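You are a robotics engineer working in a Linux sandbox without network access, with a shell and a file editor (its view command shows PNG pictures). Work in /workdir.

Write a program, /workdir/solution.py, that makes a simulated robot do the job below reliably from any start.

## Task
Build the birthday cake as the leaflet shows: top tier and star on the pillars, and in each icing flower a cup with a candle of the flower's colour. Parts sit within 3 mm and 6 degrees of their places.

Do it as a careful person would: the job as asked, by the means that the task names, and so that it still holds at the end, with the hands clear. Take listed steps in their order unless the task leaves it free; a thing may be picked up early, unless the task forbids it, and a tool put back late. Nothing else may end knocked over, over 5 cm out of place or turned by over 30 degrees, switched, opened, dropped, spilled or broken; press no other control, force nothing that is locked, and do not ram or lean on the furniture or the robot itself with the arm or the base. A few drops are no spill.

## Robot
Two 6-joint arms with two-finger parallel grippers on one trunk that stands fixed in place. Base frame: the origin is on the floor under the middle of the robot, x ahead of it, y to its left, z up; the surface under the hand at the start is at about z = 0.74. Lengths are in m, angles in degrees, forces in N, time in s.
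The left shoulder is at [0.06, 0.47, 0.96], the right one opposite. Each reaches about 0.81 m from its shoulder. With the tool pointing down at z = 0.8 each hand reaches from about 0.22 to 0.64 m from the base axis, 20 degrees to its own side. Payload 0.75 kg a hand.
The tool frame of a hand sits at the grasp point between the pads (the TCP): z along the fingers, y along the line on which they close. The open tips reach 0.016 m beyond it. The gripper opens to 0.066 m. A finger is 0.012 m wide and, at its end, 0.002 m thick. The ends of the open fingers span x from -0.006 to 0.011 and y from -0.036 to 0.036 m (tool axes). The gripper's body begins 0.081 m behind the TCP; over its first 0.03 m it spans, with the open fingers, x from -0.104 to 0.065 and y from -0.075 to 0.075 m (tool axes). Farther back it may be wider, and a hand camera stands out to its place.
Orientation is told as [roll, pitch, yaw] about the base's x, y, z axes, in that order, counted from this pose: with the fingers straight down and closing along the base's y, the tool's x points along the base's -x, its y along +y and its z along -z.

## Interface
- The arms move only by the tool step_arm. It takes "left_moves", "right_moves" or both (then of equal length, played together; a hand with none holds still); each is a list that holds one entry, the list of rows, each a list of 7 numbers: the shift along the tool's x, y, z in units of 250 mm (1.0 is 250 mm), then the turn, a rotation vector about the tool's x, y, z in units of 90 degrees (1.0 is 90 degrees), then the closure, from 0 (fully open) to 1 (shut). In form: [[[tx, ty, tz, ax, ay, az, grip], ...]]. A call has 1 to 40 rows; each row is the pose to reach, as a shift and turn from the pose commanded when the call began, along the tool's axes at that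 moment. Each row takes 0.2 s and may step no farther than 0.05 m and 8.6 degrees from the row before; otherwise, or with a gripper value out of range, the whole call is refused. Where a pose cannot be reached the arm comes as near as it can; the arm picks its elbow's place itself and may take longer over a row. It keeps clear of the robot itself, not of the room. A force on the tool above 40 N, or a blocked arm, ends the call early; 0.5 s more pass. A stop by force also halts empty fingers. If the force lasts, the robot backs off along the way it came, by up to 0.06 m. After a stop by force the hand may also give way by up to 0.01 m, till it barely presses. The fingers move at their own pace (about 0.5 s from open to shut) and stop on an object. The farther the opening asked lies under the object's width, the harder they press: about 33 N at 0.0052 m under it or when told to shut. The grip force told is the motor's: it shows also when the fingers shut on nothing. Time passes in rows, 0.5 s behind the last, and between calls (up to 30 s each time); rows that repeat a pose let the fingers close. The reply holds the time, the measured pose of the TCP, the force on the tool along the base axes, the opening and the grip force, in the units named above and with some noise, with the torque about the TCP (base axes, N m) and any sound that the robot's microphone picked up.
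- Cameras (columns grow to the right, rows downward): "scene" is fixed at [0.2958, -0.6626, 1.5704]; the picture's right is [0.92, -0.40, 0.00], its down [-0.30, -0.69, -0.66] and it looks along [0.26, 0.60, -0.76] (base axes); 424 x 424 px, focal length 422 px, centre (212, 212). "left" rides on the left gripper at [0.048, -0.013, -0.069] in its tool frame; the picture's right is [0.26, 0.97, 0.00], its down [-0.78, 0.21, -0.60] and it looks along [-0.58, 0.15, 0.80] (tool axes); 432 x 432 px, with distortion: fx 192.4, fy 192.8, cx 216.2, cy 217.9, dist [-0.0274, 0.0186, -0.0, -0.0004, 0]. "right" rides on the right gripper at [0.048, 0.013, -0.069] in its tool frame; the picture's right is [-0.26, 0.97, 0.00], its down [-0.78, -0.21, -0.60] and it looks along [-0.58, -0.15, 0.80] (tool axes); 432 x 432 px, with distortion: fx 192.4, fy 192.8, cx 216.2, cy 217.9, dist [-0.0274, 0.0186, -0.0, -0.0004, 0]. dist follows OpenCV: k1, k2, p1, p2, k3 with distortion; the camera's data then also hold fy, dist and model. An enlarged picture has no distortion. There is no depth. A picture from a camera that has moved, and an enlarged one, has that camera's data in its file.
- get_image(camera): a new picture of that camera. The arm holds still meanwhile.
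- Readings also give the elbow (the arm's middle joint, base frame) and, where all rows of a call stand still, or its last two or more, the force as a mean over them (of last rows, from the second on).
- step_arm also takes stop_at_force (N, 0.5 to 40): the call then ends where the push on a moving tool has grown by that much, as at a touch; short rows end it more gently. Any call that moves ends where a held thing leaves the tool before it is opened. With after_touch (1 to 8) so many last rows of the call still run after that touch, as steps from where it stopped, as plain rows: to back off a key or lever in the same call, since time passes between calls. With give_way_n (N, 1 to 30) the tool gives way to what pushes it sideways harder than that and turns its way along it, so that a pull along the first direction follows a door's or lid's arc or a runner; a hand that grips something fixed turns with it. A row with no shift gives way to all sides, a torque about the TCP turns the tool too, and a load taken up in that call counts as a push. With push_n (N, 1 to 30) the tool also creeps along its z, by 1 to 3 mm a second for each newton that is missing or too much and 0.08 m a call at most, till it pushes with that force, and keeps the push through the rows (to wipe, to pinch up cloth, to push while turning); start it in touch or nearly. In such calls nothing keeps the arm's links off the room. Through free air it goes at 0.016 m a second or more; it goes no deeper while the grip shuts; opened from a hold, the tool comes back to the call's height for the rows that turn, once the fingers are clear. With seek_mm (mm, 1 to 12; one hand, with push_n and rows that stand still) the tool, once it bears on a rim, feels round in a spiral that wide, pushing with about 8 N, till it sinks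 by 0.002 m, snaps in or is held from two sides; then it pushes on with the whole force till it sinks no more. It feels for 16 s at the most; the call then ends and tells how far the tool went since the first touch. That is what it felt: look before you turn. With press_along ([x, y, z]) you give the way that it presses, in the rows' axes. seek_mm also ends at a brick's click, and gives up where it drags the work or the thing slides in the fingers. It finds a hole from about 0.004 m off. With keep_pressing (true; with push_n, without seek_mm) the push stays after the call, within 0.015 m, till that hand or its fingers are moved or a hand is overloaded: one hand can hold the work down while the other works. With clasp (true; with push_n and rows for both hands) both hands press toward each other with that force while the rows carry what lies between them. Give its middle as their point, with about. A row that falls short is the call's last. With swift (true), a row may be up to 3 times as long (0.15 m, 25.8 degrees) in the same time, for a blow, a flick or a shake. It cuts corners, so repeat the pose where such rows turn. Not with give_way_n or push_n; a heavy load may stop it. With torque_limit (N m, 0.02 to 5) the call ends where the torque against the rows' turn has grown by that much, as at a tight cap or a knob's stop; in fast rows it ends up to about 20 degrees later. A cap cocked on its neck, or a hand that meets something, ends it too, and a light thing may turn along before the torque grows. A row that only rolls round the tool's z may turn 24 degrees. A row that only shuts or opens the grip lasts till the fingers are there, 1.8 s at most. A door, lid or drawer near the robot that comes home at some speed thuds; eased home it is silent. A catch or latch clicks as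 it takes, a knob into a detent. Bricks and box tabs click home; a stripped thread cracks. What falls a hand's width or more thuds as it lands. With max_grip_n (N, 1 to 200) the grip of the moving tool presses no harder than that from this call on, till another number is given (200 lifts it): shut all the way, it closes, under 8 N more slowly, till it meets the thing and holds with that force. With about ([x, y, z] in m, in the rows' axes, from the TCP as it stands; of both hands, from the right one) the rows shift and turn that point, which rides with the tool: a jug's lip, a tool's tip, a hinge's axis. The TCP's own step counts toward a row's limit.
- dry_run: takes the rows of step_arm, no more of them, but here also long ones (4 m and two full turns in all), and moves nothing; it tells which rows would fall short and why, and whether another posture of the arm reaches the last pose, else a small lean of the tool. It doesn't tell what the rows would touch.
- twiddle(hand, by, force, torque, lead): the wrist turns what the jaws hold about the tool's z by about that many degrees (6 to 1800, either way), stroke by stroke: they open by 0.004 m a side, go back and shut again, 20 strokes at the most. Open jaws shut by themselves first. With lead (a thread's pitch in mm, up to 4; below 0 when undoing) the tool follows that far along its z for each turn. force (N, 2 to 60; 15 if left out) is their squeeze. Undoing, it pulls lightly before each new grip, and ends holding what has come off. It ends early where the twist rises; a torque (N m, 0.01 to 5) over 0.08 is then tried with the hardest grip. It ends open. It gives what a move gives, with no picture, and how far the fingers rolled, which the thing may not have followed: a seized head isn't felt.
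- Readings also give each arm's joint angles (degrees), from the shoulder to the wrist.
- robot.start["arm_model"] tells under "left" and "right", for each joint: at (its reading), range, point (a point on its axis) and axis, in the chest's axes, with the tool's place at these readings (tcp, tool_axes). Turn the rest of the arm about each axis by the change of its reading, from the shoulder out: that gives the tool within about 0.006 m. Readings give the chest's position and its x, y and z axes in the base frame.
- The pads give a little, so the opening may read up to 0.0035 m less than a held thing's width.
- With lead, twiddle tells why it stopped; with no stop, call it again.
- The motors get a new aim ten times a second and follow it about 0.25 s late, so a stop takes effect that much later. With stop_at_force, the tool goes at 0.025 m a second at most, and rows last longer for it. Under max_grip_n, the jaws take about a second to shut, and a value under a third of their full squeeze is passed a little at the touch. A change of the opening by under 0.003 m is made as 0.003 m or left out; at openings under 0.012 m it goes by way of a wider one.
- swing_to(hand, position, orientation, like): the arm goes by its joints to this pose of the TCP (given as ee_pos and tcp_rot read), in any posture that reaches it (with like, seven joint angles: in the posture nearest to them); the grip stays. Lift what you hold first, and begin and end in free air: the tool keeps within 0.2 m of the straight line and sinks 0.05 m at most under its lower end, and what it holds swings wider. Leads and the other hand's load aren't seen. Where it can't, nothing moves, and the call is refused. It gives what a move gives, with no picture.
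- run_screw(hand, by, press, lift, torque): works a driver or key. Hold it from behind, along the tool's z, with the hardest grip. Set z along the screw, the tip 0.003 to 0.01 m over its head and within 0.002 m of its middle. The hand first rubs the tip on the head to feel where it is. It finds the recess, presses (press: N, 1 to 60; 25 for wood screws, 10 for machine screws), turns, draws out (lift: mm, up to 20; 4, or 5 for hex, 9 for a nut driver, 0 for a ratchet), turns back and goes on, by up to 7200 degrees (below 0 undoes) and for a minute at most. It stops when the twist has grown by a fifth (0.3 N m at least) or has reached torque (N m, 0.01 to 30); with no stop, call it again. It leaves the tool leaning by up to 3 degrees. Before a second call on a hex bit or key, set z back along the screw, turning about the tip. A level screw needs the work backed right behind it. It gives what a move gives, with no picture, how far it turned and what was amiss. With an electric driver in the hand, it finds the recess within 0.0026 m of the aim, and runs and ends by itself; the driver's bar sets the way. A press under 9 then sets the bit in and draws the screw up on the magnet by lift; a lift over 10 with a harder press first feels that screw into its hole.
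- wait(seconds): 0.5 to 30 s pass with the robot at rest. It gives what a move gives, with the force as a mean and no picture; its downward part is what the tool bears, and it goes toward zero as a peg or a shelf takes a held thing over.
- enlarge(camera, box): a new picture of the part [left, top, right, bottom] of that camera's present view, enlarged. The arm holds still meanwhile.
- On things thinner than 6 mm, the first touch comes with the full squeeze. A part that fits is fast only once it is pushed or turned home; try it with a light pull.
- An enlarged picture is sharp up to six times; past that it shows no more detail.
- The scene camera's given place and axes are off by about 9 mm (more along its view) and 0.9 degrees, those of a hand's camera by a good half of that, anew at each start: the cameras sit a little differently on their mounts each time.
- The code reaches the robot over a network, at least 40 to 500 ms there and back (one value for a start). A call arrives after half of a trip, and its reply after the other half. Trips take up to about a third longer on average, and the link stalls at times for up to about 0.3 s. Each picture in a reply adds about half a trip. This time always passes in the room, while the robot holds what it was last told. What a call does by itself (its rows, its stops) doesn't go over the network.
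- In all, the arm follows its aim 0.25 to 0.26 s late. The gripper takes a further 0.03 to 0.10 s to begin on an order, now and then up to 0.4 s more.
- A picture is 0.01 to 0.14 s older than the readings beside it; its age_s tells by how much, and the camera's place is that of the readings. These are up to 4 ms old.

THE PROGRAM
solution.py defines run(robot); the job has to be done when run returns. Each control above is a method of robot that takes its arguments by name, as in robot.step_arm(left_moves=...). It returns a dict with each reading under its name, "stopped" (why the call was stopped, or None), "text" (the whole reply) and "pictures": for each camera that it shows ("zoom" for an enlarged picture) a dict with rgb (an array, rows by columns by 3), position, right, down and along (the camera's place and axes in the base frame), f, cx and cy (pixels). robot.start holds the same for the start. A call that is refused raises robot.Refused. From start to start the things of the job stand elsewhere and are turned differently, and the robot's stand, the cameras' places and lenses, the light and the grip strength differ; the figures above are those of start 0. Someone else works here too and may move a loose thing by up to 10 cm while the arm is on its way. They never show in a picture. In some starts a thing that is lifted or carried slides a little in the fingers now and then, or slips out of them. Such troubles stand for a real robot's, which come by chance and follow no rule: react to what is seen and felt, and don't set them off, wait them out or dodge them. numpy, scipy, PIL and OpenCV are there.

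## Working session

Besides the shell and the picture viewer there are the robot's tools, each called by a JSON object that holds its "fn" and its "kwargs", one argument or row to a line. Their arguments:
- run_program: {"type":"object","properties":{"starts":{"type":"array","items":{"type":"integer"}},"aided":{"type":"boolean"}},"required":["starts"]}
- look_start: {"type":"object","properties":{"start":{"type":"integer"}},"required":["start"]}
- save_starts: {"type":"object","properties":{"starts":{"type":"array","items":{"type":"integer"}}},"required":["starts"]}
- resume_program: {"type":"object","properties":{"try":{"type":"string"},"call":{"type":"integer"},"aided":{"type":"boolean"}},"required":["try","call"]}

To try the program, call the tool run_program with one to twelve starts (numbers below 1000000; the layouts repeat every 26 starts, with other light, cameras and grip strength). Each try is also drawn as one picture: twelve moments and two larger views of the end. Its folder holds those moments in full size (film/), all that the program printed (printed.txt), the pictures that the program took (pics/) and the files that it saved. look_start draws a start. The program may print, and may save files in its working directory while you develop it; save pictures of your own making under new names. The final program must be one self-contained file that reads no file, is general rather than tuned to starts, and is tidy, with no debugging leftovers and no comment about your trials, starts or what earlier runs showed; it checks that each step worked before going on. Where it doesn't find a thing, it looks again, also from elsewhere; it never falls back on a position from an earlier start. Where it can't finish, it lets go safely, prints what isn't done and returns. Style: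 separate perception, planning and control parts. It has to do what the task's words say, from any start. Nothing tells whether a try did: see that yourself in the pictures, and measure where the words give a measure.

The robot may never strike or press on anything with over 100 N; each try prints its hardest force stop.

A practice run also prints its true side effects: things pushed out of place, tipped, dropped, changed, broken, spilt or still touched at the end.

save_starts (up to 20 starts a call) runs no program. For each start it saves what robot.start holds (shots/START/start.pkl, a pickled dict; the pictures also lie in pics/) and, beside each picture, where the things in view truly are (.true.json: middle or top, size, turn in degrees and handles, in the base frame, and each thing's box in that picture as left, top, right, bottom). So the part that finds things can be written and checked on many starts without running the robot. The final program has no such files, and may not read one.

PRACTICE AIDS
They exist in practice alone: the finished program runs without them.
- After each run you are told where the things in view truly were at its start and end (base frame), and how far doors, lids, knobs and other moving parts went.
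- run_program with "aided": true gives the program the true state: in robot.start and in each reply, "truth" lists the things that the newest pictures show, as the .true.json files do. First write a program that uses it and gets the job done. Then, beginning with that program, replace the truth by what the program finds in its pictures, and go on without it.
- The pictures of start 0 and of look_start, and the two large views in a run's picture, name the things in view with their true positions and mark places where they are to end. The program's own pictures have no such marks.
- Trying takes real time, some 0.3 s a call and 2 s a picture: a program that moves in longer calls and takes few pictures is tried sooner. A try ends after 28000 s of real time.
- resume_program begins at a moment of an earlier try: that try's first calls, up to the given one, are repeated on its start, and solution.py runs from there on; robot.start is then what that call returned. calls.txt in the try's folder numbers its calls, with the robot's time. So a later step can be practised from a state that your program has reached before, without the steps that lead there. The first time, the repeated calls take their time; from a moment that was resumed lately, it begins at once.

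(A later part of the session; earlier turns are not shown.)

View /workdir/pics/o.png

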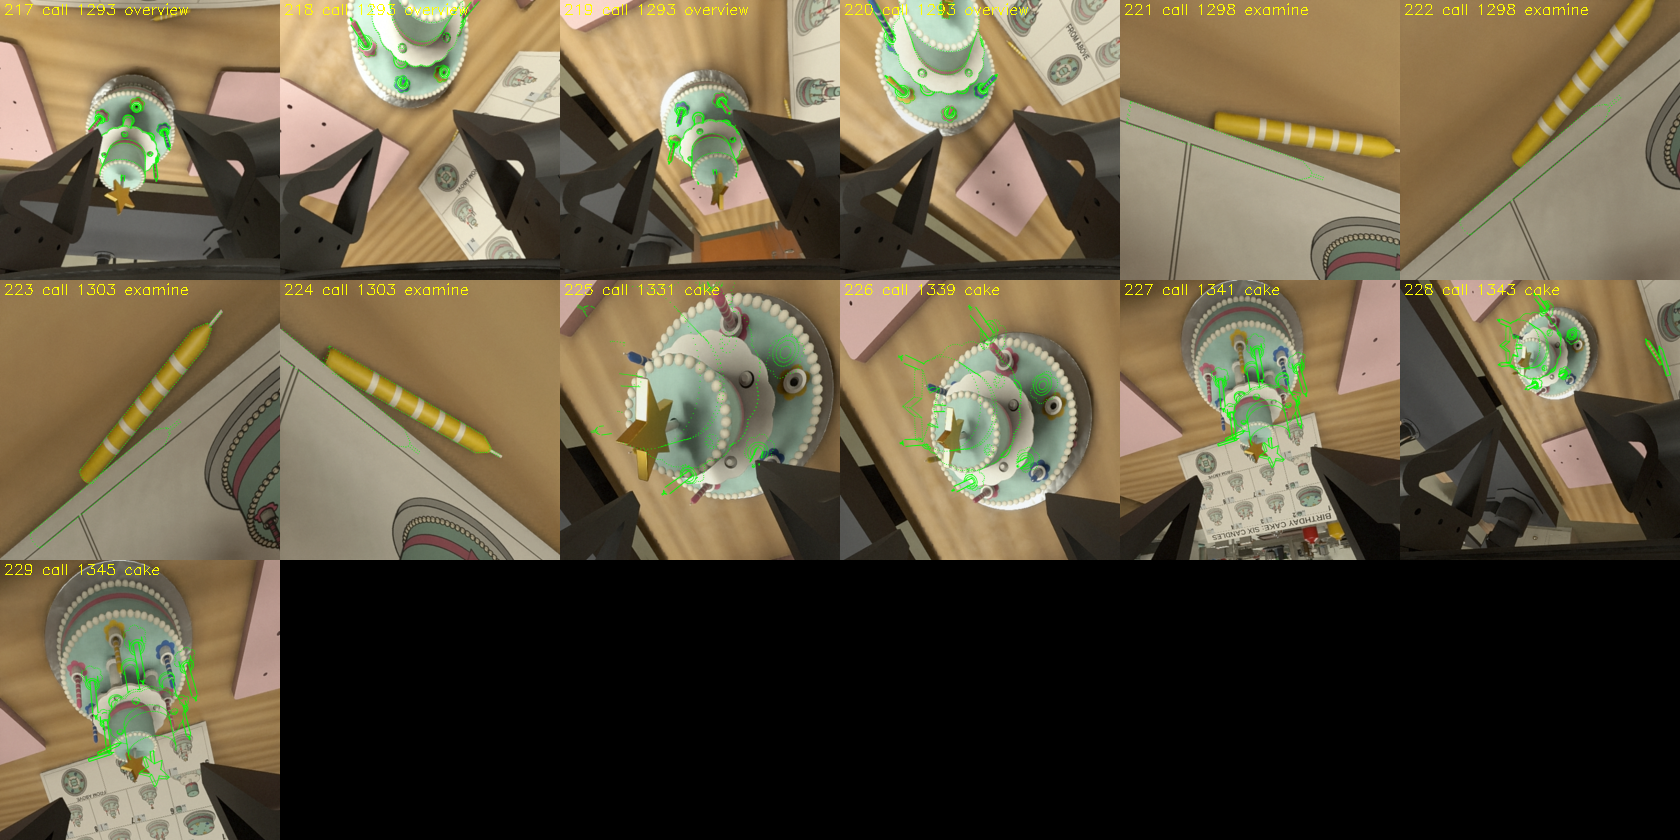

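```bash
cd /workdir; cat src/g_moves.py
```

```text
# ======================================================================================
# Planning: how a part is taken and put, and how the cake is brought within reach
# ======================================================================================

def awkwardness(q):
    """A cost for postures in which the arm is hard to control."""
    return (np.maximum(0, 50 - q[..., 2] / DEG) ** 2 / 400 + np.maximum(0, 35 - q[..., 4] / DEG) ** 2 / 300
            + np.maximum(0, np.abs(q[..., 3]) / DEG - 80) / 60
            + np.maximum(0, np.abs(q[..., 5]) / DEG - 155) / 20)


class Stations:
    """Short paths of tool poses along which an arm might work, with their costs.

    Each pose of a path has its own obstacles. A cost is a lower bound until the room along
    its path is checked; slack is taken off the safety margins.
    """

    def __init__(self, arm, paths, scenes, opening, slack=0.0):
        self.arm, self.paths, self.scenes, self.opening, self.slack = arm, paths, scenes, opening, slack
        self.q = np.full(paths.shape[:-2] + (6,), np.nan)
        downward = paths[..., 0, 2, 2] < 0.1
        self.q[downward] = arm.kinematics.joints(paths[downward])
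        cost = awkwardness(self.q).mean(-1) + length(np.diff(self.q, axis=-2)).sum(-1)
        self.cost, self.checked = np.where(np.isnan(cost), np.inf, cost), np.zeros(cost.shape, bool)

    @classmethod
    def from_above(cls, arm, tools, obstacles, opening, rise, slack=0.0):
        paths = shift(np.outer([0, rise / 2, rise], Z)) @ tools[..., None, :, :]
        return cls(arm, paths, [obstacles] * 3, opening, slack)

    @classmethod
    def from_behind(cls, arm, tools, obstacles, opening, slack=0.0):
        return cls(arm, tools[..., None, :, :] @ np.array([np.eye(4), STAND_OFF]), [obstacles] * 2, opening, slack)

    def check(self, merit, count=40):
        """Checks the room at the unchecked stations of least finite merit."""
        merit = np.where(self.checked, np.inf, merit).ravel()
        which = np.argsort(merit)[:min(count, np.isfinite(merit).sum())]
        self.checked.flat[which] = True
        q, least = self.q.reshape(self.cost.size, -1, 6)[which], np.full(len(which), 5 * MM)
        for level, stride in [(0, 11), (0, 1)] + [(level, 3) for level in range(1, q.shape[1])]:
            left = least >= -self.slack
            if left.any():
                spare = room(self.arm, q[left, level], self.scenes[level], self.opening, 5 * MM, stride)
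                least[left] = np.minimum(least[left], spare)
        self.cost.flat[which] += np.where(least < -self.slack, np.inf, (1 - least / (5 * MM)) ** 2)

    def best(self, limit=np.inf, extra=0.0):
        """Index of the cheapest station with room, or None if it costs more than a limit."""
        while (merit := self.cost + extra).min() < limit:
            index = np.unravel_index(merit.argmin(), merit.shape)
            if self.checked[index]:
                return index
            self.check(np.where(merit < limit, merit, np.inf))
        return None

    def assortment(self, limit):
        """The indices of the cheapest station with room in every third row, as far as it is under a limit."""
        rows = np.arange(0, len(self.cost), 3)
        wanted = np.isin(np.arange(len(self.cost)), rows)[:, None] & (self.cost < limit)
        self.check(np.where(wanted, self.cost, np.inf), wanted.sum())
        return [(row, self.cost[row].argmin()) for row in rows if self.cost[row].min() < limit]


def cheapest(first, second, limit, symmetry=0):
    """The pair of stations in one row that costs least, under a limit: its cost and indices, or None.

    With a symmetry, only columns that lie an equal part of a whole turn apart go together.
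    """
    def mates(costs):
        if not symmetry:
            return costs.min(1, keepdims=True)
        return np.tile(costs.reshape(len(costs), symmetry, -1).min(1), symmetry)

    while (total := first.cost + mates(second.cost)).min() < limit:
        one = np.unravel_index(total.argmin(), total.shape)
        alone = np.full(total.shape, np.inf)
        alone[one] = 0
        other = np.unravel_index((second.cost + mates(alone)).argmin(), second.cost.shape)
        if first.checked[one] and second.checked[other]:
            return total[one], one, other
        for own, partner in ((first, second), (second, first)):
            merit = own.cost + mates(partner.cost)
            if not own.checked.flat[merit.argmin()]:
                own.check(np.where(merit < limit, merit, np.inf))
    return None


class Transfer:
    """How an arm takes a part (a grip, and the tool in the part's frame) and where it goes.

    It goes to a place on the cake, or is passed on at the goal by a sequel of the other arm,
    which may have places to put it in. With neither, it is laid at the goal to be taken anew.
    """

    def __init__(self, arm, part, grip, grasp, goal=None, place=None, cost=0.0):
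        self.arm, self.part, self.grip, self.grasp = arm, part, grip, grasp
        self.goal, self.place, self.cost = goal, place, cost
        self.sequel, self.places_ahead = None, []


class Push:
    """One straight push on the cake's foil with shut fingers: the tool at the touch, and the way."""

    def __init__(self, arm, tool, way):
        self.arm, self.tool, self.way = arm, tool, way


def steepest(poses, grasps):
    """For each row of grasps and each pose of a part, the tool pose that is most upright."""
    columns = np.einsum("pi,rsi->rps", poses[:, 2, :3], grasps[..., :3, 2]).argmin(-1)
    return poses @ np.take_along_axis(grasps, columns[..., None, None], 1)


def crowding(tools, grip, other_tool, other_grip, least):
    """A cost for how near two hands come on one part, open or shut; infinite under a least room."""
    other = hand_things(other_tool, other_grip.opening) + hand_things(other_tool, other_grip.shut)[1:]
    spare = np.min([hand_room(tools, other, opening, 6 * MM, 3) for opening in (grip.opening, grip.shut)], axis=0)
    return np.where(spare > least, (1 - spare / (6 * MM)) ** 2, np.inf)


def on_its_rest(part):
    """A part's pose, lifted onto the surface under it where it was measured a little too low."""
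    sunk = np.array([TABLE_Z, BOARD_TOP, CAKE_TOP]) - apply(part.pose, part.shape.corners)[:, 2].min()
    return shift(Z * sunk[sunk < 3 * MM].max(initial=0.0)) @ part.pose


def laying_poses(world, part):
    """Poses in which a part may be laid on a free spot of a board, or of the table between the arms."""
    kind = part.kind
    x, y = combinations([-0.05, 0.0, 0.05], [-0.09, -0.045, 0.0, 0.045, 0.09])
    spots = [apply(board.pose, np.c_[x, y, 0 * x]) for board in world.named("board")]
    nearest = max(0.26, world.table_edge + 0.03 + kind.shape.radius)
    x, y = combinations(nearest + np.arange(5) * 0.04, np.arange(-0.12, 0.13, 0.04))
    on_table = np.c_[x, y, 0 * x + TABLE_Z]
    spots.append(on_table[clearance(world.named("board", "cake", "leaflet"), on_table, 0.1) > kind.shape.radius + 0.015])
    spots, others = np.vstack(spots), [thing for thing in world.loose if thing is not part]
    spots = spots[clearance(others, spots + 0.01 * Z, 0.1) > kind.shape.radius + 0.015]
    lying = shift(-apply(kind.stances[0], kind.shape.centre) * [1, 1, 0]) @ kind.stances[0]
    yaws = [-15, 0, 15, 165, 180, 195] if kind.rolls else range(0, 360, 20)    # not towards the table's edge
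    return (shift(spots)[:, None] @ turn(Z, np.radians(yaws)) @ lying).reshape(-1, 4, 4)


GRAZE = shift(2 * MM * Z)                 # the fingertips may graze the surface that a part rests on
STAND_OFF = shift(-0.035 * Z)             # in a hand-over, a hand comes and goes along its fingers
FINGERTIP = np.array([PAD_X, 0, 16 * MM])
PUSH_GAP, PUSH_RISE = 0.01, 0.03          # the fingers come down and go up this far from the foil
PATIENCES = [(2.2, 0.0, 0.0), (3.5, 1.5 * MM, 0.0), (7.0, 3.5 * MM, 0.0), (11.0, 3.5 * MM, 3 * MM)]


class Planner:
    """Chooses the next move for the world as it stands.

    Its patience sets a limit of cost, a slack that is taken off the safety margins, and a
    leeway that is taken off them too to reach a cornered part.
    """

    def __init__(self, arms, world, patience):
        self.arms, self.world, self.patience = arms, world, patience
        self.limit, self.slack, self.leeway = PATIENCES[patience]
        self.nearest = world.table_edge + 0.09                            # to the robot that the cake may come
        self.within_reach = np.array([max(0.41, self.nearest), -0.02])    # where it is easiest for both arms
        self.taking, self.putting = functools.cache(self.taking), functools.cache(self.putting)

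    def next_move(self, places):
        """A transfer or a push that helps to fill one of the places, or None."""
        parts = sorted(self.world.parts_for(places[0]), key=lambda part: -self.nearness(part))
        return (self.direct(places, parts) or first_answer(self.handover(places, part) for part in parts)
                or self.roundabout(places, parts) or self.fetch_cake() or self.clear_cake())

    def wary(self, stations):
        """The stations, made dearer where they are like poses at which something has failed."""
        for failed in self.world.failures:
            near = length(stations.paths[..., :3, 3] - failed[:3, 3]) < 12 * MM
            near[near] = (stations.paths[near][:, :3, :3] * failed[:3, :3]).sum((1, 2)) > 1 + 2 * np.cos(20 * DEG)
            stations.cost += 0.6 * near.any(-1)
        return stations

    # ---- Transfers

    def taking(self, arm, part, grip):
        stations = Stations.from_above(arm, GRAZE @ on_its_rest(part) @ grip.grasps, self.world.around([part]),
                                       grip.opening, part.kind.rise, self.slack + self.leeway)
        stations.cost += grip.cost
        return self.wary(stations)

    def putting(self, arm, place, grip):
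        return Stations.from_above(arm, self.world.cake.pose @ place.local @ grip.grasps, self.world.around(),
                                   grip.opening, place.kind.rise, self.slack - 1.5 * MM)

    def nearness(self, part):
        """A bonus for a part that lies in the way of the cake."""
        here = self.world.cake.pose[:2, 3]
        return 0.8 * (length(part.centre[:2] - np.linspace(here, self.within_reach, 5)).min() < FOIL_RADIUS + 0.06)

    @staticmethod
    def remoteness(arm, goal, place):
        """A bonus for the far pillars, to which the near ones would bar the way."""
        return 25 * (place.name == "pillar") * length(goal[:3, 3] - arm.kinematics.shoulder)

    def direct(self, places, parts):
        """The best transfer of one of the parts to one of the places, or None."""
        best, bound = None, np.inf
        for arm, part, place in itertools.product(self.arms, parts, places):
            goal = self.world.cake.pose @ place.local
            bias = -self.nearness(part) - self.remoteness(arm, goal, place)
            for grip in part.kind.grips:
                taking = self.taking(arm, part, grip)
                limit = min(self.limit, bound - bias)
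                found = taking.cost.min() < limit and cheapest(
                    taking, self.putting(arm, place, grip), limit, part.kind.symmetry)
                if found:
                    cost, one, other = found
                    turned = goal @ turn(Z, grip.sides[other[1]] - grip.sides[one[1]])
                    best, bound = Transfer(arm, part, grip, grip.grasps[one], turned, place, cost), cost + bias
        return best

    def holds(self, arm, part):
        """The ways in which an arm holds a part, or can take it just to pass it on."""
        if arm.load is part:
            yield Transfer(arm, part, arm.grip, inverse(arm.hold))
        for grip in part.kind.other_grips if part in self.world.loose else ():
            taking = self.taking(arm, part, grip)
            for index in taking.assortment(self.limit):
                yield Transfer(arm, part, grip, grip.grasps[index], cost=taking.cost[index])

    def receptions(self, arm, kind, places):
        """For each grip, rows of its grasps by which an arm could put a part in, if any, and their costs."""
        for grip in kind.grips:
            costs = np.where(np.arange(len(grip.grasps)) % 3 | len(places), np.inf, grip.cost)
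            for putting in (self.putting(arm, place, grip) for place in places):
                for index in putting.assortment(self.limit):
                    costs[index[0]] = min(costs[index[0]], putting.cost[index] + grip.cost)
            if np.isfinite(costs).any():
                yield grip, grip.grasps[np.isfinite(costs)], costs[np.isfinite(costs), None]

    def handover(self, places, part):
        """A good way to pass a part through the air to an arm that can put it in one of the places, or None.

        Without places, any grasp of the other arm will do.
        """
        offers = []
        for giver, taker in itertools.permutations(self.arms):
            for grip, grasps, costs in self.receptions(taker, part.kind, places):
                for offer in self.holds(giver, part):
                    total = costs + crowding(grasps[:, ::3], grip, offer.grasp, offer.grip, 2 * MM)
                    best = np.unravel_index(total.argmin(), total.shape)
                    offer.cost += total[best]
                    offer.sequel, offer.places_ahead = Transfer(taker, part, grip, grasps[:, ::3][best]), places
                    offers.append(offer)
        offers = sorted((offer for offer in offers if offer.cost < self.limit), key=lambda offer: offer.cost)
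        return first_answer(self.meeting(offer) for offer in offers[:12])

    def meeting(self, giving):
        """The transfer with a goal in the air at which both arms are at ease and have room, or None."""
        taking, obstacles = giving.sequel, self.world.around([giving.part])
        x, y, z, heading, tilt, spin = combinations(
            (0.34, 0.42, 0.5), (-0.06, 0.0, 0.06), (0.96, 1.03), np.arange(-150, 151, 25) * DEG,
            np.arange(25, 86, 15) * DEG, np.arange(0, 360, 20) * DEG)
        poses = shift(np.c_[x, y, z]) @ tool_attitude(heading, tilt, spin) @ inverse(giving.grasp)
        poses = poses[clearance(obstacles, np.c_[x, y, z], 0.08) > 0.07]
        give, take = (Stations.from_behind(own.arm, poses[:, None] @ own.grasp, obstacles, own.grip.opening, -4 * MM)
                      for own in (giving, taking))
        for stations in (give, take):
            self.wary(stations).cost += (1 + stations.paths[..., 0, 2, 2]) ** 2 / 2
        for _ in range(8):
            if not (found := cheapest(give, take, self.limit)):
                return None
            index = found[1]
            giver = arm_things(giving.arm, give.q[index][0], giving.grip.width)
            if room(taking.arm, take.q[index], giver, taking.grip.opening).min() > 1.5 * MM:
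                giving.goal = poses[index[0]]
                return giving
            give.cost[index] = np.inf
        return None

    def receiving(self, giving):
        """The best way for an arm to take a part from the other hand, with little turning, or None."""
        giver, taker, part, offers = giving.arm, giving.sequel.arm, giving.part, []
        obstacles = self.world.around() + arm_things(giver, giver.q, giver.opening)
        for grip, grasps, costs in self.receptions(taker, part.kind, giving.places_ahead):
            stations = Stations.from_behind(taker, part.pose @ grasps, obstacles, grip.opening, self.slack)
            stations.cost += costs + 5 * np.nan_to_num(travel_time(stations.q[..., -1, :], taker.q))
            stations.cost += crowding(part.pose @ grasps, grip, giver.tool, giver.grip, -min(self.slack, 0.5 * MM))
            if index := stations.best(self.limit + 1):
                offers.append(Transfer(taker, part, grip, grasps[index], cost=stations.cost[index]))
        return min(offers, key=lambda offer: offer.cost, default=None)

    def roundabout(self, places, parts):
        """A way to lay one of the parts where an arm can take it and put it in, or None."""
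        arms = sorted(self.arms, key=lambda arm: length(arm.kinematics.shoulder - parts[0].centre))
        return first_answer(self.relay(part, arm, grip, row) for arm in arms if not parts[0].kind.rolls
                            for grip, row in self.wishes(arm, places) for part in parts)

    def wishes(self, arm, places):
        """Grips, each with a row of its grasps, by which an arm could put in a part that it finds laid down."""
        kind = places[0].kind
        for place, grip in itertools.product(places, kind.grips[::-1]):
            lean = lean_of(TOOL_DOWN @ steepest(kind.stances[0][None], grip.grasps))
            extra = np.where(lean < 47 * DEG, 0.5 * lean, np.inf)
            if index := self.putting(arm, place, grip).best(self.limit / 2, extra):
                yield grip, index[0]

    def relay(self, part, taker=None, wanted=None, row=None):
        """The best way to lay a part elsewhere: for an arm to take it by a wanted grip, if one is given."""
        kind, obstacles, best, limit = part.kind, self.world.around([part]), None, self.limit + 1.5
        grips = [(arm, grip) for arm in self.arms for grip in kind.grips + kind.other_grips
                 if self.taking(arm, part, grip).best(self.limit)]
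        if not grips:
            return None
        poses = laying_poses(self.world, part)
        if taker:
            tools = steepest(poses, wanted.grasps[[row]])[0]
            afterwards = Stations.from_above(taker, GRAZE @ tools, obstacles, wanted.opening, kind.rise, self.slack)
            givers = np.min([length(poses[:, :3, 3] - arm.kinematics.shoulder) for arm, _ in grips], axis=0)
            afterwards.check(afterwards.cost + np.maximum(0, givers - 0.6) * 10, 200)
            costs = np.where(afterwards.checked, afterwards.cost, np.inf)
        else:
            costs = np.where(poses[:, 2, 3] > BOARD_TOP - 2 * MM, 0.0, np.inf)
        poses, costs = poses[costs < self.limit / 2], costs[costs < self.limit / 2]
        for arm, grip in grips if len(poses) else ():
            tools = steepest(poses, grip.grasps)
            laying = Stations.from_above(arm, GRAZE @ GRAZE @ tools, obstacles, grip.opening, kind.rise)
            laying.cost += costs
            if found := cheapest(self.taking(arm, part, grip), laying, limit):
                limit, one, other = found
                goal = tools[other] @ inverse(grip.grasps[one])
                best = Transfer(arm, part, grip, grip.grasps[one], goal, None, limit)
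        return best

    def onward(self, arm, places, planned=None):
        """The best way on for a held part: to one of the places, with little turning of the hand."""
        part, offers = arm.load, []
        for place in places:
            seat, symmetry = self.world.seat(place), part.kind.symmetry
            turns = np.linspace(0, 2 * np.pi, symmetry or 108, endpoint=False)
            first = 0 if symmetry else yaw_of(part.pose if planned is None else planned) - yaw_of(seat)
            goals = seat @ turn(Z, first + turns)
            stations = Stations.from_above(arm, goals @ inverse(arm.hold), self.world.around(),
                                           arm.grip.opening, part.kind.rise, self.slack)
            away = np.nan_to_num(travel_time(stations.q[:, -1], arm.q))
            if index := self.wary(stations).best(self.limit, 4 * np.minimum(away, 0.1) + 0.3 * away):
                offers.append(Transfer(arm, part, arm.grip, None, goals[index], place, stations.cost[index]))
        return min(offers, key=lambda offer: offer.cost - self.remoteness(arm, offer.goal, offer.place), default=None)

    def setting_down(self, arm):
        """The best way to lay a held part down anywhere: as it rests, or else with the hand upright."""
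        part, poses = arm.load, laying_poses(self.world, arm.load)
        grasps = turn(Z, SIDES[::18] if part.name == "star" else SIDES) @ inverse(arm.hold)
        upright = shift(poses[:, :3, 3]) @ tool_attitude(yaw_of(poses), 0.0)
        fingers = apply(np.array(finger_poses(np.eye(4), arm.grip.opening)), FINGER.corners)
        carried = np.vstack([apply(arm.hold, part.shape.corners), *fingers])
        surfaces = apply(poses, part.shape.corners)[..., 2].min(1)
        for tools in (steepest(poses, grasps[None])[0], upright):
            tools = shift(np.outer(surfaces - apply(tools, carried)[..., 2].min(1), Z)) @ tools
            stations = Stations.from_above(arm, GRAZE @ tools, self.world.around(),
                                           arm.grip.opening, part.kind.rise, self.slack)
            if index := self.wary(stations).best(self.limit):
                return Transfer(arm, part, arm.grip, None, tools[index] @ arm.hold, None, stations.cost[index])
        return None

    def clear_cake(self):
        """A transfer that takes a part out of the cake's way, or None."""
        return first_answer(self.relay(part) for part in self.world.loose
                     if self.nearness(part) and part.centre[2] < BOARD_TOP and not part.was_laid)

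    # ---- Pushes

    def fetch_cake(self):
        return self.push(self.within_reach, 0.06)

    def push(self, target, longest):
        """The push that brings the cake nearest to a point, or None."""
        here, others = self.world.cake.pose[:3, 3] * [1, 1, 0], self.world.fixtures + self.world.loose
        distances = np.arange(0, longest + MM, 0.01)
        ways = apply(turn(Z, np.arange(0, 360, 10) * DEG), np.outer(distances, X))
        rims = (here + ways)[:, :, None] + circle(FOIL_RADIUS, (TABLE_Z + 6 * MM) * Z)
        spare = clearance(others, rims).min(2)
        if not self.slack:    # leave room for the fingers to push it away from a board again
            spare = np.minimum(spare, clearance(self.world.named("board"), rims, 0.06).min(2) - 0.03)
        free = np.minimum.accumulate(spare >= np.minimum(spare[:, :1] - 0.5 * MM, 4 * MM + 0.1 * distances), 1)
        free &= (here + ways)[..., 0] > min(here[0], self.nearest) - 5 * MM
        gains = free * (length(target[:2] - here[:2]) - length(target[:2] - (here + ways)[..., :2]))
        for heading in np.argsort(-gains.max(1))[:(gains.max(1) > 4 * MM).sum()]:
            way = ways[heading, gains[heading].argmax()]
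            offers = [(stations.cost[index], Push(stations.arm, stations.paths[index][0], way))
                      for stations in (self.pushing(arm, way) for arm in self.arms if not arm.load)
                      if (index := stations.best(self.limit))]
            if offers:
                return min(offers, key=lambda offer: offer[0])[1]
        return None

    def pushing(self, arm, way):
        """Stations at which the shut fingertips push the cake's foil along a way."""
        cake, ahead = self.world.cake.pose, unit(way)
        veer, tilt, spin = combinations(
            np.arange(-75, 76, 15) * DEG, np.arange(25, 61, 5) * DEG, np.arange(4) * 90 * DEG)
        touch = cake[:3, 3] * [1, 1, 0] - ahead * (FOIL_RADIUS + 2 * MM) + (TABLE_Z + 6 * MM) * Z
        tools = shift(touch) @ tool_attitude(bearing(way) + veer, tilt, spin) @ shift(-FINGERTIP)
        back, up, none = -PUSH_GAP * ahead, PUSH_RISE * Z, np.zeros(3)
        offsets, scenes = [], []
        for moved, aside in ((none, none), (way / 2, none), (way, none), (none, back), (none, back + up), (way, back + up)):
            offsets.append(moved + aside)
            scenes.append([Thing("icing", ICING, thing.pose) if thing.name == "cake" and not aside.any() else thing
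                           for thing in self.world.around(cake=shift(moved) @ cake)])
        stations = Stations(arm, shift(np.array(offsets)) @ tools[:, None], scenes, 1 * MM)
        stations.cost = np.nan_to_num(awkwardness(stations.q).max(-1), nan=np.inf, posinf=np.inf) + 0.2 * veer ** 2
        return self.wary(stations)


def easiest(arms, world, question):
    """The first answer to a question from planners that put up with more and more."""
    for patience in range(len(PATIENCES)):
        if answer := question(Planner(arms, world, patience)):
            return answer
    raise Trouble("no move was found that has room")
```

```bash
cd /workdir; cat src/b_models.py
```

```text
# ======================================================================================
# Models of the things (dimensions are written in millimetres)
# ======================================================================================

TABLE_Z, BOARD_TOP, CAKE_TOP = 0.74, 0.76, 0.822
FOIL_RADIUS, FOIL_TOP = 0.105, 0.752
FLOWER_COLOURS = ("pink", "blue", "yellow") * 2
FLOWERS = apply(turn(Z, np.arange(6) * 60 * DEG), 66 * MM * X)
PILLAR_HOLES = np.array([[26, 26, 0], [-26, 26, 0], [-26, -26, 0], [26, -26, 0]]) * MM


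class Section:
    """Signed distance to a plane polygon, from a table."""

    def __init__(self, polygon):
        self.cell = max(0.1 * MM, np.ptp(polygon, axis=0).max() / 700)
        self.low, self.high = polygon.min(0) - 15 * MM, polygon.max(0) + 15 * MM
        mask = np.zeros(((self.high - self.low) / self.cell).astype(int)[::-1] + 2, np.uint8)
        cv2.fillPoly(mask, [np.rint((polygon - self.low) / self.cell).astype(np.int32)], 1)
        outside, inside = (cv2.distanceTransform(m, cv2.DIST_L2, 5) for m in (1 - mask, mask))
        self.table = (outside - np.maximum(inside - 1, 0)) * self.cell

    def __call__(self, a, b):
        a_in, b_in = np.clip(a, self.low[0], self.high[0]), np.clip(b, self.low[1], self.high[1])
        cells = [((v - low) / self.cell + 0.5).astype(int) for v, low in zip((a_in, b_in), self.low)]
        return self.table[cells[1], cells[0]] + np.hypot(a - a_in, b - b_in)


def sampled(curve, spacing):
    """Evenly spaced points of a polyline, with its direction at each."""
    run = np.r_[0, np.cumsum(length(np.diff(curve, axis=0)))]
    count = max(1, int(round(run[-1] / spacing)))
    at = (np.arange(count) + 0.5) * run[-1] / count
    piece = np.searchsorted(run, at) - 1
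    along = unit(curve[piece + 1] - curve[piece])
    return curve[piece] + along * (at - run[piece])[:, None], along


def circle(radius, centre=(0.0, 0.0, 0.0)):
    return apply(turn(Z, np.linspace(0, 2 * np.pi, 73)), radius * X) + centre


def rosette(lobes, distance, radius, phase=0.0):
    """Closed outline of a ring of overlapping discs."""
    angle = np.linspace(0, 2 * np.pi, lobes * 12 + 1)
    off = wrap(angle, 2 * np.pi / lobes)
    reach = distance * np.cos(off) + np.sqrt(radius ** 2 - (distance * np.sin(off)) ** 2)
    return apply(turn(Z, angle + phase), X) * reach[:, None]


class Lathe:
    """A solid of revolution about z. Profile rows: radius, height, and 1 where an edge shows."""

    def __init__(self, profile):
        self.profile = np.array(profile, float)[:, :2] * MM
        self.curves = [circle(r, z * Z) for (r, z), row in zip(self.profile, profile) if row[2]]
        self.section = Section(np.vstack([self.profile, self.profile[::-1] * [-1, 1]]))
        self.corners = np.vstack([circle(r, z * Z)[::3] for r, z in self.profile])

    def distance(self, points):
        return self.section(np.hypot(points[..., 0], points[..., 1]), points[..., 2])

    def outlines(self, eye):
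        """The lines along which the curved faces turn away from an eye."""
        lines = []
        for (r0, z0), (r1, z1) in zip(self.profile, self.profile[1:]):
            if z1 - z0 > 1.5 * MM:
                cosine = (r0 + (r1 - r0) * (eye[2] - z0) / (z1 - z0)) / (length(eye[:2]) + 1e-9)
                if abs(cosine) < 0.9:
                    for angle in bearing(eye) + np.arccos(cosine) * np.array([-1, 1]):
                        out = np.array([np.cos(angle), np.sin(angle), 0])
                        lines.append(np.array([r0 * out + z0 * Z, r1 * out + z1 * Z]))
        return lines


class Prism:
    """A polygon in the xy plane of a frame, drawn out along its z from low to high."""

    def __init__(self, polygon, low, high, frame=np.eye(4)):
        polygon, self.low, self.high = np.array(polygon, float) * MM, low * MM, high * MM
        self.section, self.inward = Section(polygon), inverse(frame)
        ring = np.c_[np.vstack([polygon, polygon[:1]]), np.zeros(len(polygon) + 1)]
        faces = [apply(frame, ring + z * Z) for z in (self.low, self.high)]
        self.curves = faces + ([np.array(p) for p in zip(*faces)][1:] if len(polygon) < 12 else [])
        self.corners = np.vstack(faces)

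    def distance(self, points):
        p = apply(self.inward, points)
        across = self.section(p[..., 0], p[..., 1])
        along = np.maximum(self.low - p[..., 2], p[..., 2] - self.high)
        return (np.hypot(np.maximum(across, 0), np.maximum(along, 0))
                + np.minimum(np.maximum(across, along), 0))

    def outlines(self, eye):
        return []


class Shape:
    """Solids that make up a thing, and the curves that show on it as edges in a picture."""

    def __init__(self, solids, spacing, marks=(), marks_only=False):
        self.solids, self.spacing, self.marks_only = solids, spacing * MM, marks_only
        curves = list(marks) + [c for s in solids for c in s.curves if not marks_only]
        self.fixed_edges = [sampled(c, self.spacing) for c in curves]
        self.corners = np.vstack([s.corners for s in solids])
        self.centre = (self.corners.min(0) + self.corners.max(0)) / 2
        self.radius = length(self.corners - self.centre).max()

    def distance(self, points):
        return np.min([s.distance(points) for s in self.solids], axis=0)

    def core(self):
        """Balls that fill the shape along its z axis: their centres and radii."""
        low, high = self.corners[:, 2].min(), self.corners[:, 2].max()
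        centres = np.outer(np.linspace(low, high, int((high - low) / 0.008) + 2), Z)
        return centres, np.maximum(-self.distance(centres), 0)

    def edges(self, eye):
        """Points on the edges and their directions, for an eye given in the shape's frame."""
        lines = [] if self.marks_only else [l for s in self.solids for l in s.outlines(eye)]
        edges = self.fixed_edges + [sampled(l, self.spacing / 1.5) for l in lines]
        return np.vstack([e[0] for e in edges]), np.vstack([e[1] for e in edges])


UPRIGHT = turn(X, np.pi / 2)    # a prism's polygon in the xz plane

# A part's origin is the point of its axis that comes to lie on the surface that bears it.
CAKE = Shape(
    [Lathe([(0, -82, 0), (105, -82, 0), (105, -70, 0), (92, -70, 0), (92, -35, 0), (87, -33, 0),
            (87, 4, 0), (81, 4, 0), (79, 0, 0), (0, 0, 0)])], 2.0,
    [rosette(6, 7.4 * MM, 5.5 * MM) + f for f in FLOWERS] + [circle(2.3 * MM, f) for f in FLOWERS]
    + [circle(4.2 * MM, h) for h in PILLAR_HOLES], marks_only=True)
ICING = Shape([Lathe([(0, -82, 0), (96, -82, 0), (96, -33, 0), (91, -31, 0), (91, 6, 0), (0, 6, 0)])], 2.0)
PILLAR = Shape([Lathe([
    (0, -36, 0), (1.5, -36, 0), (3.8, -30, 0), (3.8, 0, 0), (10, 0, 1), (10, 3, 1), (7, 6, 1), (7, 44, 0),
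    (9, 47, 0), (9, 50, 1), (3.5, 50, 1), (3.5, 54, 0), (2, 57, 1), (0, 57, 0)])], 1.5)
CUP = Shape([Lathe([
    (0, -15.6, 0), (0.7, -15.4, 1), (2, -12, 0), (2, 0, 0), (6, 0, 1), (7, 1, 0), (7, 12, 0), (8, 14.5, 0),
    (8, 15, 1), (5.8, 15, 1), (3.3, 12.5, 1), (3.3, 3, 0), (0, 3, 0)])], 1.0)
CANDLE = Shape([Lathe([
    (0, 0, 0), (3, 0, 1), (3, 56, 0), (1, 60, 1), (0.4, 60, 0), (0.4, 65, 0), (0, 65, 0)])], 1.2)
PLATE = Shape(
    [Prism(rosette(16, 34.5, 14.5)[:-1, :2], 0, 3.5),
     Lathe([(0, 3.5, 0), (6, 3.5, 1), (6, 24.5, 0), (3.5, 28.5, 1), (0, 28.5, 0)])], 2.0,
    [circle(4.5 * MM, h + 3.5 * MM * Z) for h in PILLAR_HOLES])
TIER = Shape([Lathe([
    (0, 0, 0), (29, 0, 0), (29.3, 2.2, 1), (29.3, 12, 1), (29, 12, 0), (29, 46, 1), (28.3, 46, 0), (28.6, 47.2, 0),
    (28, 48.5, 0), (26.3, 49.2, 0), (24.6, 48.5, 0), (24, 47.2, 0), (24.3, 46, 0), (2.3, 46, 1), (2.3, 30, 0),
    (0, 30, 0)])], 2.0)
STAR = Shape(
    [Prism([(r * np.sin(k * np.pi / 5), 27 + r * np.cos(k * np.pi / 5))
            for k, r in enumerate([19.7, 8.6] * 5)], -2.5, 2.5, UPRIGHT),
     Lathe([(0, -15, 0), (1, -15, 0), (2, -11, 0), (2, 19, 0), (0, 19, 0)])], 1.2)
BOARD = Shape([Prism([(-110, -140), (110, -140), (110, 140), (-110, 140)], -20, 0)], 5.0)
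LEAFLET = Shape([Prism([(-96.5, 0), (96.5, 0), (0, 265)], -210, 210, UPRIGHT)], 8.0)


class Finger:
    """A tapered finger in the tool frame, with its pad in the plane y = 0 and its back at +y."""

    HEIGHTS = np.array([-71, -45, -30, -20, 0, 16]) * MM
    X_LOW = np.array([-23, -27, -20, -15.5, -6.5, 0]) * MM
    X_HIGH = np.array([23, 29, 21, 18.5, 12.5, 8.5]) * MM
    THICKNESS = np.array([32, 28, 22, 17.5, 8, 2]) * MM
    curves = ()

    def __init__(self):
        heights = np.r_[16:-9:-3, -13:-72:-5] * MM
        self.corners = np.vstack([self.section(z) for z in heights])

    def section(self, z):
        """Points round the finger at a height."""
        low, high, thickness = self.limits(z)
        faces = [[x, y, z] for x in np.linspace(low, high, 4 if z > -0.02 else 7) for y in (0, thickness)]
        flanks = [[x, y, z] for x in (low, high) for y in np.linspace(0, thickness, int(thickness / 0.008) + 2)[1:-1]]
        return np.array(faces + flanks)

    def limits(self, z):
        return [np.interp(z, self.HEIGHTS, v) for v in (self.X_LOW, self.X_HIGH, self.THICKNESS)]

    def distance(self, points):
        x, y, z = np.moveaxis(points, -1, 0)
        low, high, thickness = self.limits(z)
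        bevel = 0.45 * (x - self.X_HIGH[-1]) - 0.9 * y
        return np.max([low - x, x - high, -y, y - thickness, bevel,
                       z - self.HEIGHTS[-1], self.HEIGHTS[0] - z], axis=0)


class Box:
    curves = ()

    def __init__(self, *spans):
        self.low, self.high = np.array(spans, float).T * MM
        rulers = [np.linspace(a, b, min(12, int((b - a) / 0.016) + 2)) for a, b in zip(self.low, self.high)]
        points = np.stack(combinations(*rulers), -1)
        self.corners = points[self.distance(points) > -1e-6]

    def distance(self, points):
        beyond = np.maximum(self.low - points, points - self.high)
        return length(np.maximum(beyond, 0)) + np.minimum(beyond.max(-1), 0)


FINGER = Shape([Finger()], 1.0)
PALM = Shape([Box((-23, 23), (-76, 76), (-97, -71)), Box((23, 66), (-26, 26), (-93, -66)),
              Box((-40, 13), (-62, 62), (-132, -97)), Box((-105, -50), (-32, 32), (-137, -95)),
              Box((-38, 38), (-38, 38), (-230, -132))], 1.0)
LINK = Shape([Box((-45, 45), (-45, 45), (-30, 330))], 1.0)
STAND = Shape([Box((-300, 171), (-640, 640), (770, 833))]
              + [Box((-10, 192), span, (831, 853)) for span in ((380, 560), (-560, -380))]
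              + [Box((-10, 130), span, (838, 1000)) for span in ((400, 540), (-540, -400))], 1.0)
TABLE = Shape([Box((100, 1500), (-1200, 1200), (440, 740))], 1.0)
LOW_THINGS = Shape([Box((170, 1200), (-800, 800), (700, 860))], 1.0)    # room for all but the leaflet
BACKDROP = Shape([Box((130, 730), (-800, 800), (700, 1030))], 1.0)      # for that, behind the cake
NEAR_CAKE = Shape([Box((-170, 170), (-170, 170), (-120, 150))], 1.0)    # for a cake that has been moved
MIRROR = np.diag([1.0, -1.0, 1.0, 1.0])


class Thing:
    """Something in the room: a shape at a pose."""

    def __init__(self, name, shape, pose):
        self.name, self.shape, self.pose = name, shape, pose

    @property
    def centre(self):
        return apply(self.pose, self.shape.centre)


ROBOT_BODY = Thing("stand", STAND, np.eye(4))


def clearance(things, points, limit=0.03):
    """Distance from each point to the nearest of the things, up to a limit; negative inside."""
    flat = points.reshape(-1, 3)
    nearest = np.full(len(flat), limit)
    low, high = flat.min(0, initial=np.inf) - limit, flat.max(0, initial=-np.inf) + limit
    for thing in things:
        centre, radius = thing.centre, thing.shape.radius
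        if (centre + radius < low).any() or (centre - radius > high).any():
            continue
        near = np.flatnonzero(np.abs(flat[:, 2] - centre[2]) < radius + limit)
        near = near[np.abs(flat[near, 1] - centre[1]) < radius + limit]
        near = near[np.abs(flat[near, 0] - centre[0]) < radius + limit]
        if len(near):
            local = apply(np.linalg.inv(thing.pose), flat[near])
            nearest[near] = np.minimum(nearest[near], thing.shape.distance(local))
    return nearest.reshape(points.shape[:-1])


def is_over(boards, points):
    return clearance(boards, points * [1, 1, 0] + (BOARD_TOP - 5 * MM) * Z) < 0


def facing_like(pose, earlier):
    """Of the two poses of a thing that looks the same after half a turn, the one that is like an earlier one."""
    if earlier is not None and abs(wrap(yaw_of(pose) - yaw_of(earlier))) > np.pi / 2:
        return pose @ turn(Z, np.pi)
    return pose


def resting(height, lean=0):
    """A part's pose over the point of a surface on which it rests."""
    return shift(height * MM * Z) @ turn(Y, lean * DEG)


FULL_OPENING = 0.066
PAD_X = 4 * MM    # the middle of the pads, beside the TCP
PADS = np.array([PAD_X, 0, 10 * MM])
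SIDES = np.arange(0, 360, 10) * DEG


def finger_poses(tool, opening):
    return [tool @ side @ shift(Y * opening / 2) for side in (np.eye(4), MIRROR)]


class Grip:
    """A way to hold a part: tool poses in its frame, and the widths shut on it and open round it."""

    def __init__(self, shape, poses, width, opening, cost=0.0, sides=SIDES):
        self.shape, self.poses, self.cost, self.sides = shape, poses, cost, sides
        self.width, self.opening = width * MM, opening * MM
        self.shut = self.width - 2 * MM    # the pads give a little

    def is_met_at(self, opening, leeway=0.0):
        """Whether shut fingers at an opening hold the part; the pads give a little."""
        least = max(self.width * (1 - leeway) - 4 * MM, 0.7 * MM)
        return least < opening < self.width * (1 + leeway) + 0.7 * MM

    def grasps(self):
        """The poses at which the pads close on the part (rows), from each of its sides (columns)."""
        fits = np.ones(len(self.poses), bool)
        for fingers in finger_poses(self.poses, self.width + 0.9 * MM):
            fits &= self.shape.distance(apply(fingers, FINGER.corners)).min(-1) > 0
            fits &= FINGER.distance(apply(np.linalg.inv(fingers), self.shape.corners)).min(-1) > 0
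        return turn(Z, self.sides) @ self.poses[fits, None]


def across(*holds):
    """Tool poses that close across a part's axis; a hold is a height on it and a reach along the fingers."""
    attitudes = tool_attitude(0.0, np.arange(-180, 180, 5) * DEG)
    return np.concatenate([shift(height * MM * Z) @ attitudes @ shift(-PAD_X * X - reach * MM * Z)
                           for height, reach in holds])


def endwise(height, off_axis):
    """Tool poses that close along a part's axis, at a height and some way off the axis."""
    swing, spin = combinations(np.arange(-60, 61, 15) * DEG, [np.pi / 2, -np.pi / 2])
    return (shift(MM * (height * Z + off_axis * X)) @ tool_attitude(np.pi + swing, np.pi / 2, spin)
            @ shift(-PAD_X * X - 13 * MM * Z))


class Kind:
    """A sort of part: its shape and look, how it is held, and how it rests."""

    def __init__(self, shape, depth, look, in_hole, stances, grips, other_grips=(), symmetry=0, squeeze=200):
        self.shape, self.look, self.squeeze = shape, look, squeeze    # look: a colour, and points of it
        self.depth = depth * MM                                       # how far it is in when it sits
        self.rise = self.depth + (0.03 if shape is CANDLE else 0.02)  # how high the hand comes and goes
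        self.middle = shape.corners[:, 2].max() / 2 * Z               # of what shows when it sits
        self.tip = shape.corners[:, 2].min() * Z                      # what goes in first
        self.in_hole, self.stances = in_hole, stances                 # in a board's hole; on a surface
        self.grips = [Grip(shape, *grip) for grip in grips]
        self.other_grips = [Grip(shape, *grip) for grip in other_grips]    # only to lay it elsewhere
        self.symmetry = symmetry                                      # equal turns; 0 for a round part
        self.rolls = shape in (PILLAR, CANDLE)                        # far, once it is laid down

    @property
    def watched(self):
        """Points over the seated part's pose that a second camera should see while it is put in."""
        if self.in_hole is None:
            return np.array([self.shape.centre + (self.rise + 0.3 * self.shape.radius) * Z])
        return on_axis(5, 15, 30) + self.depth * Z + self.tip


def on_axis(*heights):
    return np.outer(heights, Z) * MM


KINDS = {
    "pillar": Kind(
        PILLAR, 36, ("white speck", on_axis(3, 25, 47, 50)), resting(19), [resting(10, 91)],
        [(across((22, 9), (30, 9)), 14, 26)], [(across((-14, 12)), 7.6, 16, 0.5), (across((42, 13)), 14, 26, 0.3)]),
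    "cup": Kind(
        CUP, 15, ("white speck", on_axis(3, 8, 13)), resting(0), [resting(7, 86), resting(15, 180)],
        [(across((8, 12), (9, 13.5)), 16, 24)],
        [(across((-8, 12), (-8, 13.5)), 4, 12, 0.4), (endwise(7.5, 5.5), 15, 23, 0.5),
         (endwise(7.5, 7.5), 15, 23, 1.0), (endwise(7.5, 9), 15, 23, 2.0)]),
    "plate": Kind(
        PLATE, 7, ("white", circle(43 * MM, 4 * MM * Z)[:-1:6]), None, [resting(0)],
        [(across((16, 9)), 12, 20)], symmetry=4),
    "tier": Kind(
        TIER, 25, ("pale", circle(20 * MM, 46 * MM * Z)[:-1:9]), None, [resting(0), resting(29.3, 90)],
        [(across((30, 4)), 58, 66)], squeeze=4),
    "star": Kind(
        STAR, 15, ("gold speck", on_axis(22, 27, 33)), resting(-2), [shift(2.5 * MM * Z) @ UPRIGHT],
        [(across((27, 8)), 5, 13, 0.0, SIDES[::18]),
         (turn(Z, np.pi / 2) @ across((33, 10), (33, 14.5)), 37.5, 46, 0.6, SIDES[::18])], symmetry=2),
    "candle": Kind(
        CANDLE, 12, ("{} speck", on_axis(22, 29, 36, 44, 53)), resting(-17), [resting(3, 90)],
        [(across((38, 9), (46, 9)), 6, 14), (across((32, 11), (50, 14)), 6, 14, 0.4)],
        [(across((24, 13), (51, 13)), 6, 14)]),
}


class Part(Thing):
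    def __init__(self, name, pose, colour=None):
        super().__init__(name, KINDS[name].shape, pose)
        self.kind, self.colour, self.was_laid = KINDS[name], colour, False
        self.snags = 0    # how often it would not come out of its hole

    @property
    def middle(self):
        return apply(self.pose, self.kind.middle)


class Place:
    """Where a part belongs, in the cake's frame, and the place of the part that takes it up."""

    def __init__(self, name, position, colour=None, support=None):
        self.name, self.kind, self.colour, self.support = name, KINDS[name], colour, support
        self.local, self.part, self.given_up = shift(position), None, False

    def takes(self, other):
        """Whether a part, or the part of another place, is of the sort that belongs here."""
        return (other.name, other.colour) == (self.name, self.colour)

    def __str__(self):
        return f"{self.colour} {self.name}" if self.colour else self.name


class World:
    """What is known of the table: the cake with its places, the fixtures and the loose parts."""

    def __init__(self):
        self.cake, self.cake_home = Thing("cake", CAKE, None), None
        self.table, self.table_edge = Thing("table", TABLE, np.eye(4)), None
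        self.fixtures = [ROBOT_BODY]
        self.loose, self.lost = [], []
        self.failures = []    # tool poses at which some work has failed
        self.backdrop = []    # room that may hold the leaflet, till that is found
        cups = [Place("cup", flower) for flower in FLOWERS]
        plate = Place("plate", 50 * MM * Z)
        tier = Place("tier", 53.5 * MM * Z, support=plate)
        candles = [Place("candle", flower + 3 * MM * Z, colour, cup)
                   for flower, colour, cup in zip(FLOWERS, FLOWER_COLOURS, cups)]
        self.steps = [    # the leaflet's steps, in its order
            [Place("pillar", hole) for hole in PILLAR_HOLES], cups, [plate], [tier],
            [Place("star", 99.5 * MM * Z, support=tier)], candles[0::3], candles[1::3], candles[2::3]]
        self.places = [place for step in self.steps for place in step]

    def move_cake(self, pose):
        for part in self.on_cake():
            part.pose = pose @ inverse(self.cake.pose) @ part.pose
        self.cake.pose = pose

    def known_as(self, seen):
        """The known fixture that a sighting is of, or None."""
        return next((thing for thing in self.named(seen.name) if length(thing.centre - seen.centre) < 0.15), None)

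    def move_board(self, board, pose):
        pose = facing_like(pose, board.pose)
        for part in self.loose:
            if is_over([board], part.middle):
                part.pose = pose @ inverse(board.pose) @ part.pose
        board.pose = pose

    def lose(self, parts):
        self.loose = [part for part in self.loose if part not in parts]
        self.lost += parts

    def has_room_for(self, part):
        """Whether a part can be where it was fitted, beside the things that are known."""
        return (clearance(self.loose + self.seated(), part.centre) > 2 * MM
                and clearance(self.things(), part.middle) > -1 * MM)

    def ledges(self):
        """Height and radius of the levels of the cake, as far as it is built, on which a part may have fallen."""
        built = {part.name for part in self.seated()}
        levels = [(0.057, 0.04)] * ("pillar" in built and "plate" not in built)
        levels += [(0.0535, 0.049)] * ("plate" in built) + [(0.0995, 0.029)] * ("tier" in built)
        return [(CAKE_TOP + height, radius) for height, radius in [(0.0, 0.085)] + levels]

    def cake_is_home(self):
        return length(self.cake.pose[:3, 3] - self.cake_home) < 0.03

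    def seat(self, place):
        """Where a part belongs now: over the axis of the part that takes it up, if there is one."""
        pose = self.cake.pose @ place.local
        if place.support and place.support.part:
            mouth = place.local[2, 3] - place.support.local[2, 3] + place.kind.depth
            pose[:2, 3] = apply(place.support.part.pose, mouth * Z)[:2]
        return pose

    def is_seat(self, place, pose, reach=2.5 * MM):
        """Whether a pose of a place's part is within what the task allows, with a margin."""
        symmetry = place.kind.symmetry
        off = difference(pose, self.seat(place))[:3]
        twisted = wrap(yaw_of(pose) - yaw_of(self.cake.pose), 2 * np.pi / symmetry) if symmetry else 0.0
        LOG('sits', off / MM, float(lean_of(pose) / DEG), float(twisted / DEG))
        return length(off) < reach and max(lean_of(pose), abs(twisted)) < 5.5 * DEG

    def vacate(self, place):
        """Empties a place; a part that its part bore counts as lost."""
        for above in self.places:
            if above.support is place and above.part:
                self.lost.append(above.part)
                self.vacate(above)
        place.part = None

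    def give_up(self, place):
        """Leaves a place empty for good, and those that rest on it."""
        place.given_up = True
        for above in self.places:
            if above.support is place or (place.name, above.name) == ("pillar", "plate"):
                self.give_up(above)

    def open_places(self):
        """The places to be filled in the first step that has any."""
        return first_answer([place for place in step if not (place.part or place.given_up)]
                            for step in self.steps) or []

    def around(self, without=(), cake=None):
        """Everything that may be in the way, with the cake and its parts at another pose if given."""
        change = np.eye(4) if cake is None else cake @ inverse(self.cake.pose)
        moved = [self.cake] + self.on_cake() if cake is not None else []
        return [Thing(thing.name, thing.shape, change @ thing.pose) if thing in moved else thing
                for thing in [self.table] + self.things() if thing not in without]

    def seated(self):
        return [place.part for place in self.places if place.part]

    def on_cake(self):
        return self.seated() + [part for part in self.loose if part.centre[2] > CAKE_TOP]

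    def named(self, *names):
        return [thing for thing in self.things() if thing.name in names]

    def parts_for(self, place):
        """The loose parts that belong in a place, but for those that are stuck fast."""
        return [part for part in self.loose if place.takes(part) and part.snags < 3]

    def missing(self, place):
        """How many of the parts that belong in places like this one are not known."""
        empty = [other for other in self.places if not other.part]
        return sum(map(place.takes, empty)) - sum(map(place.takes, self.loose))

    def things(self):
        cake = [] if self.cake.pose is None else [self.cake]
        return self.fixtures + cake + self.seated() + self.loose
```

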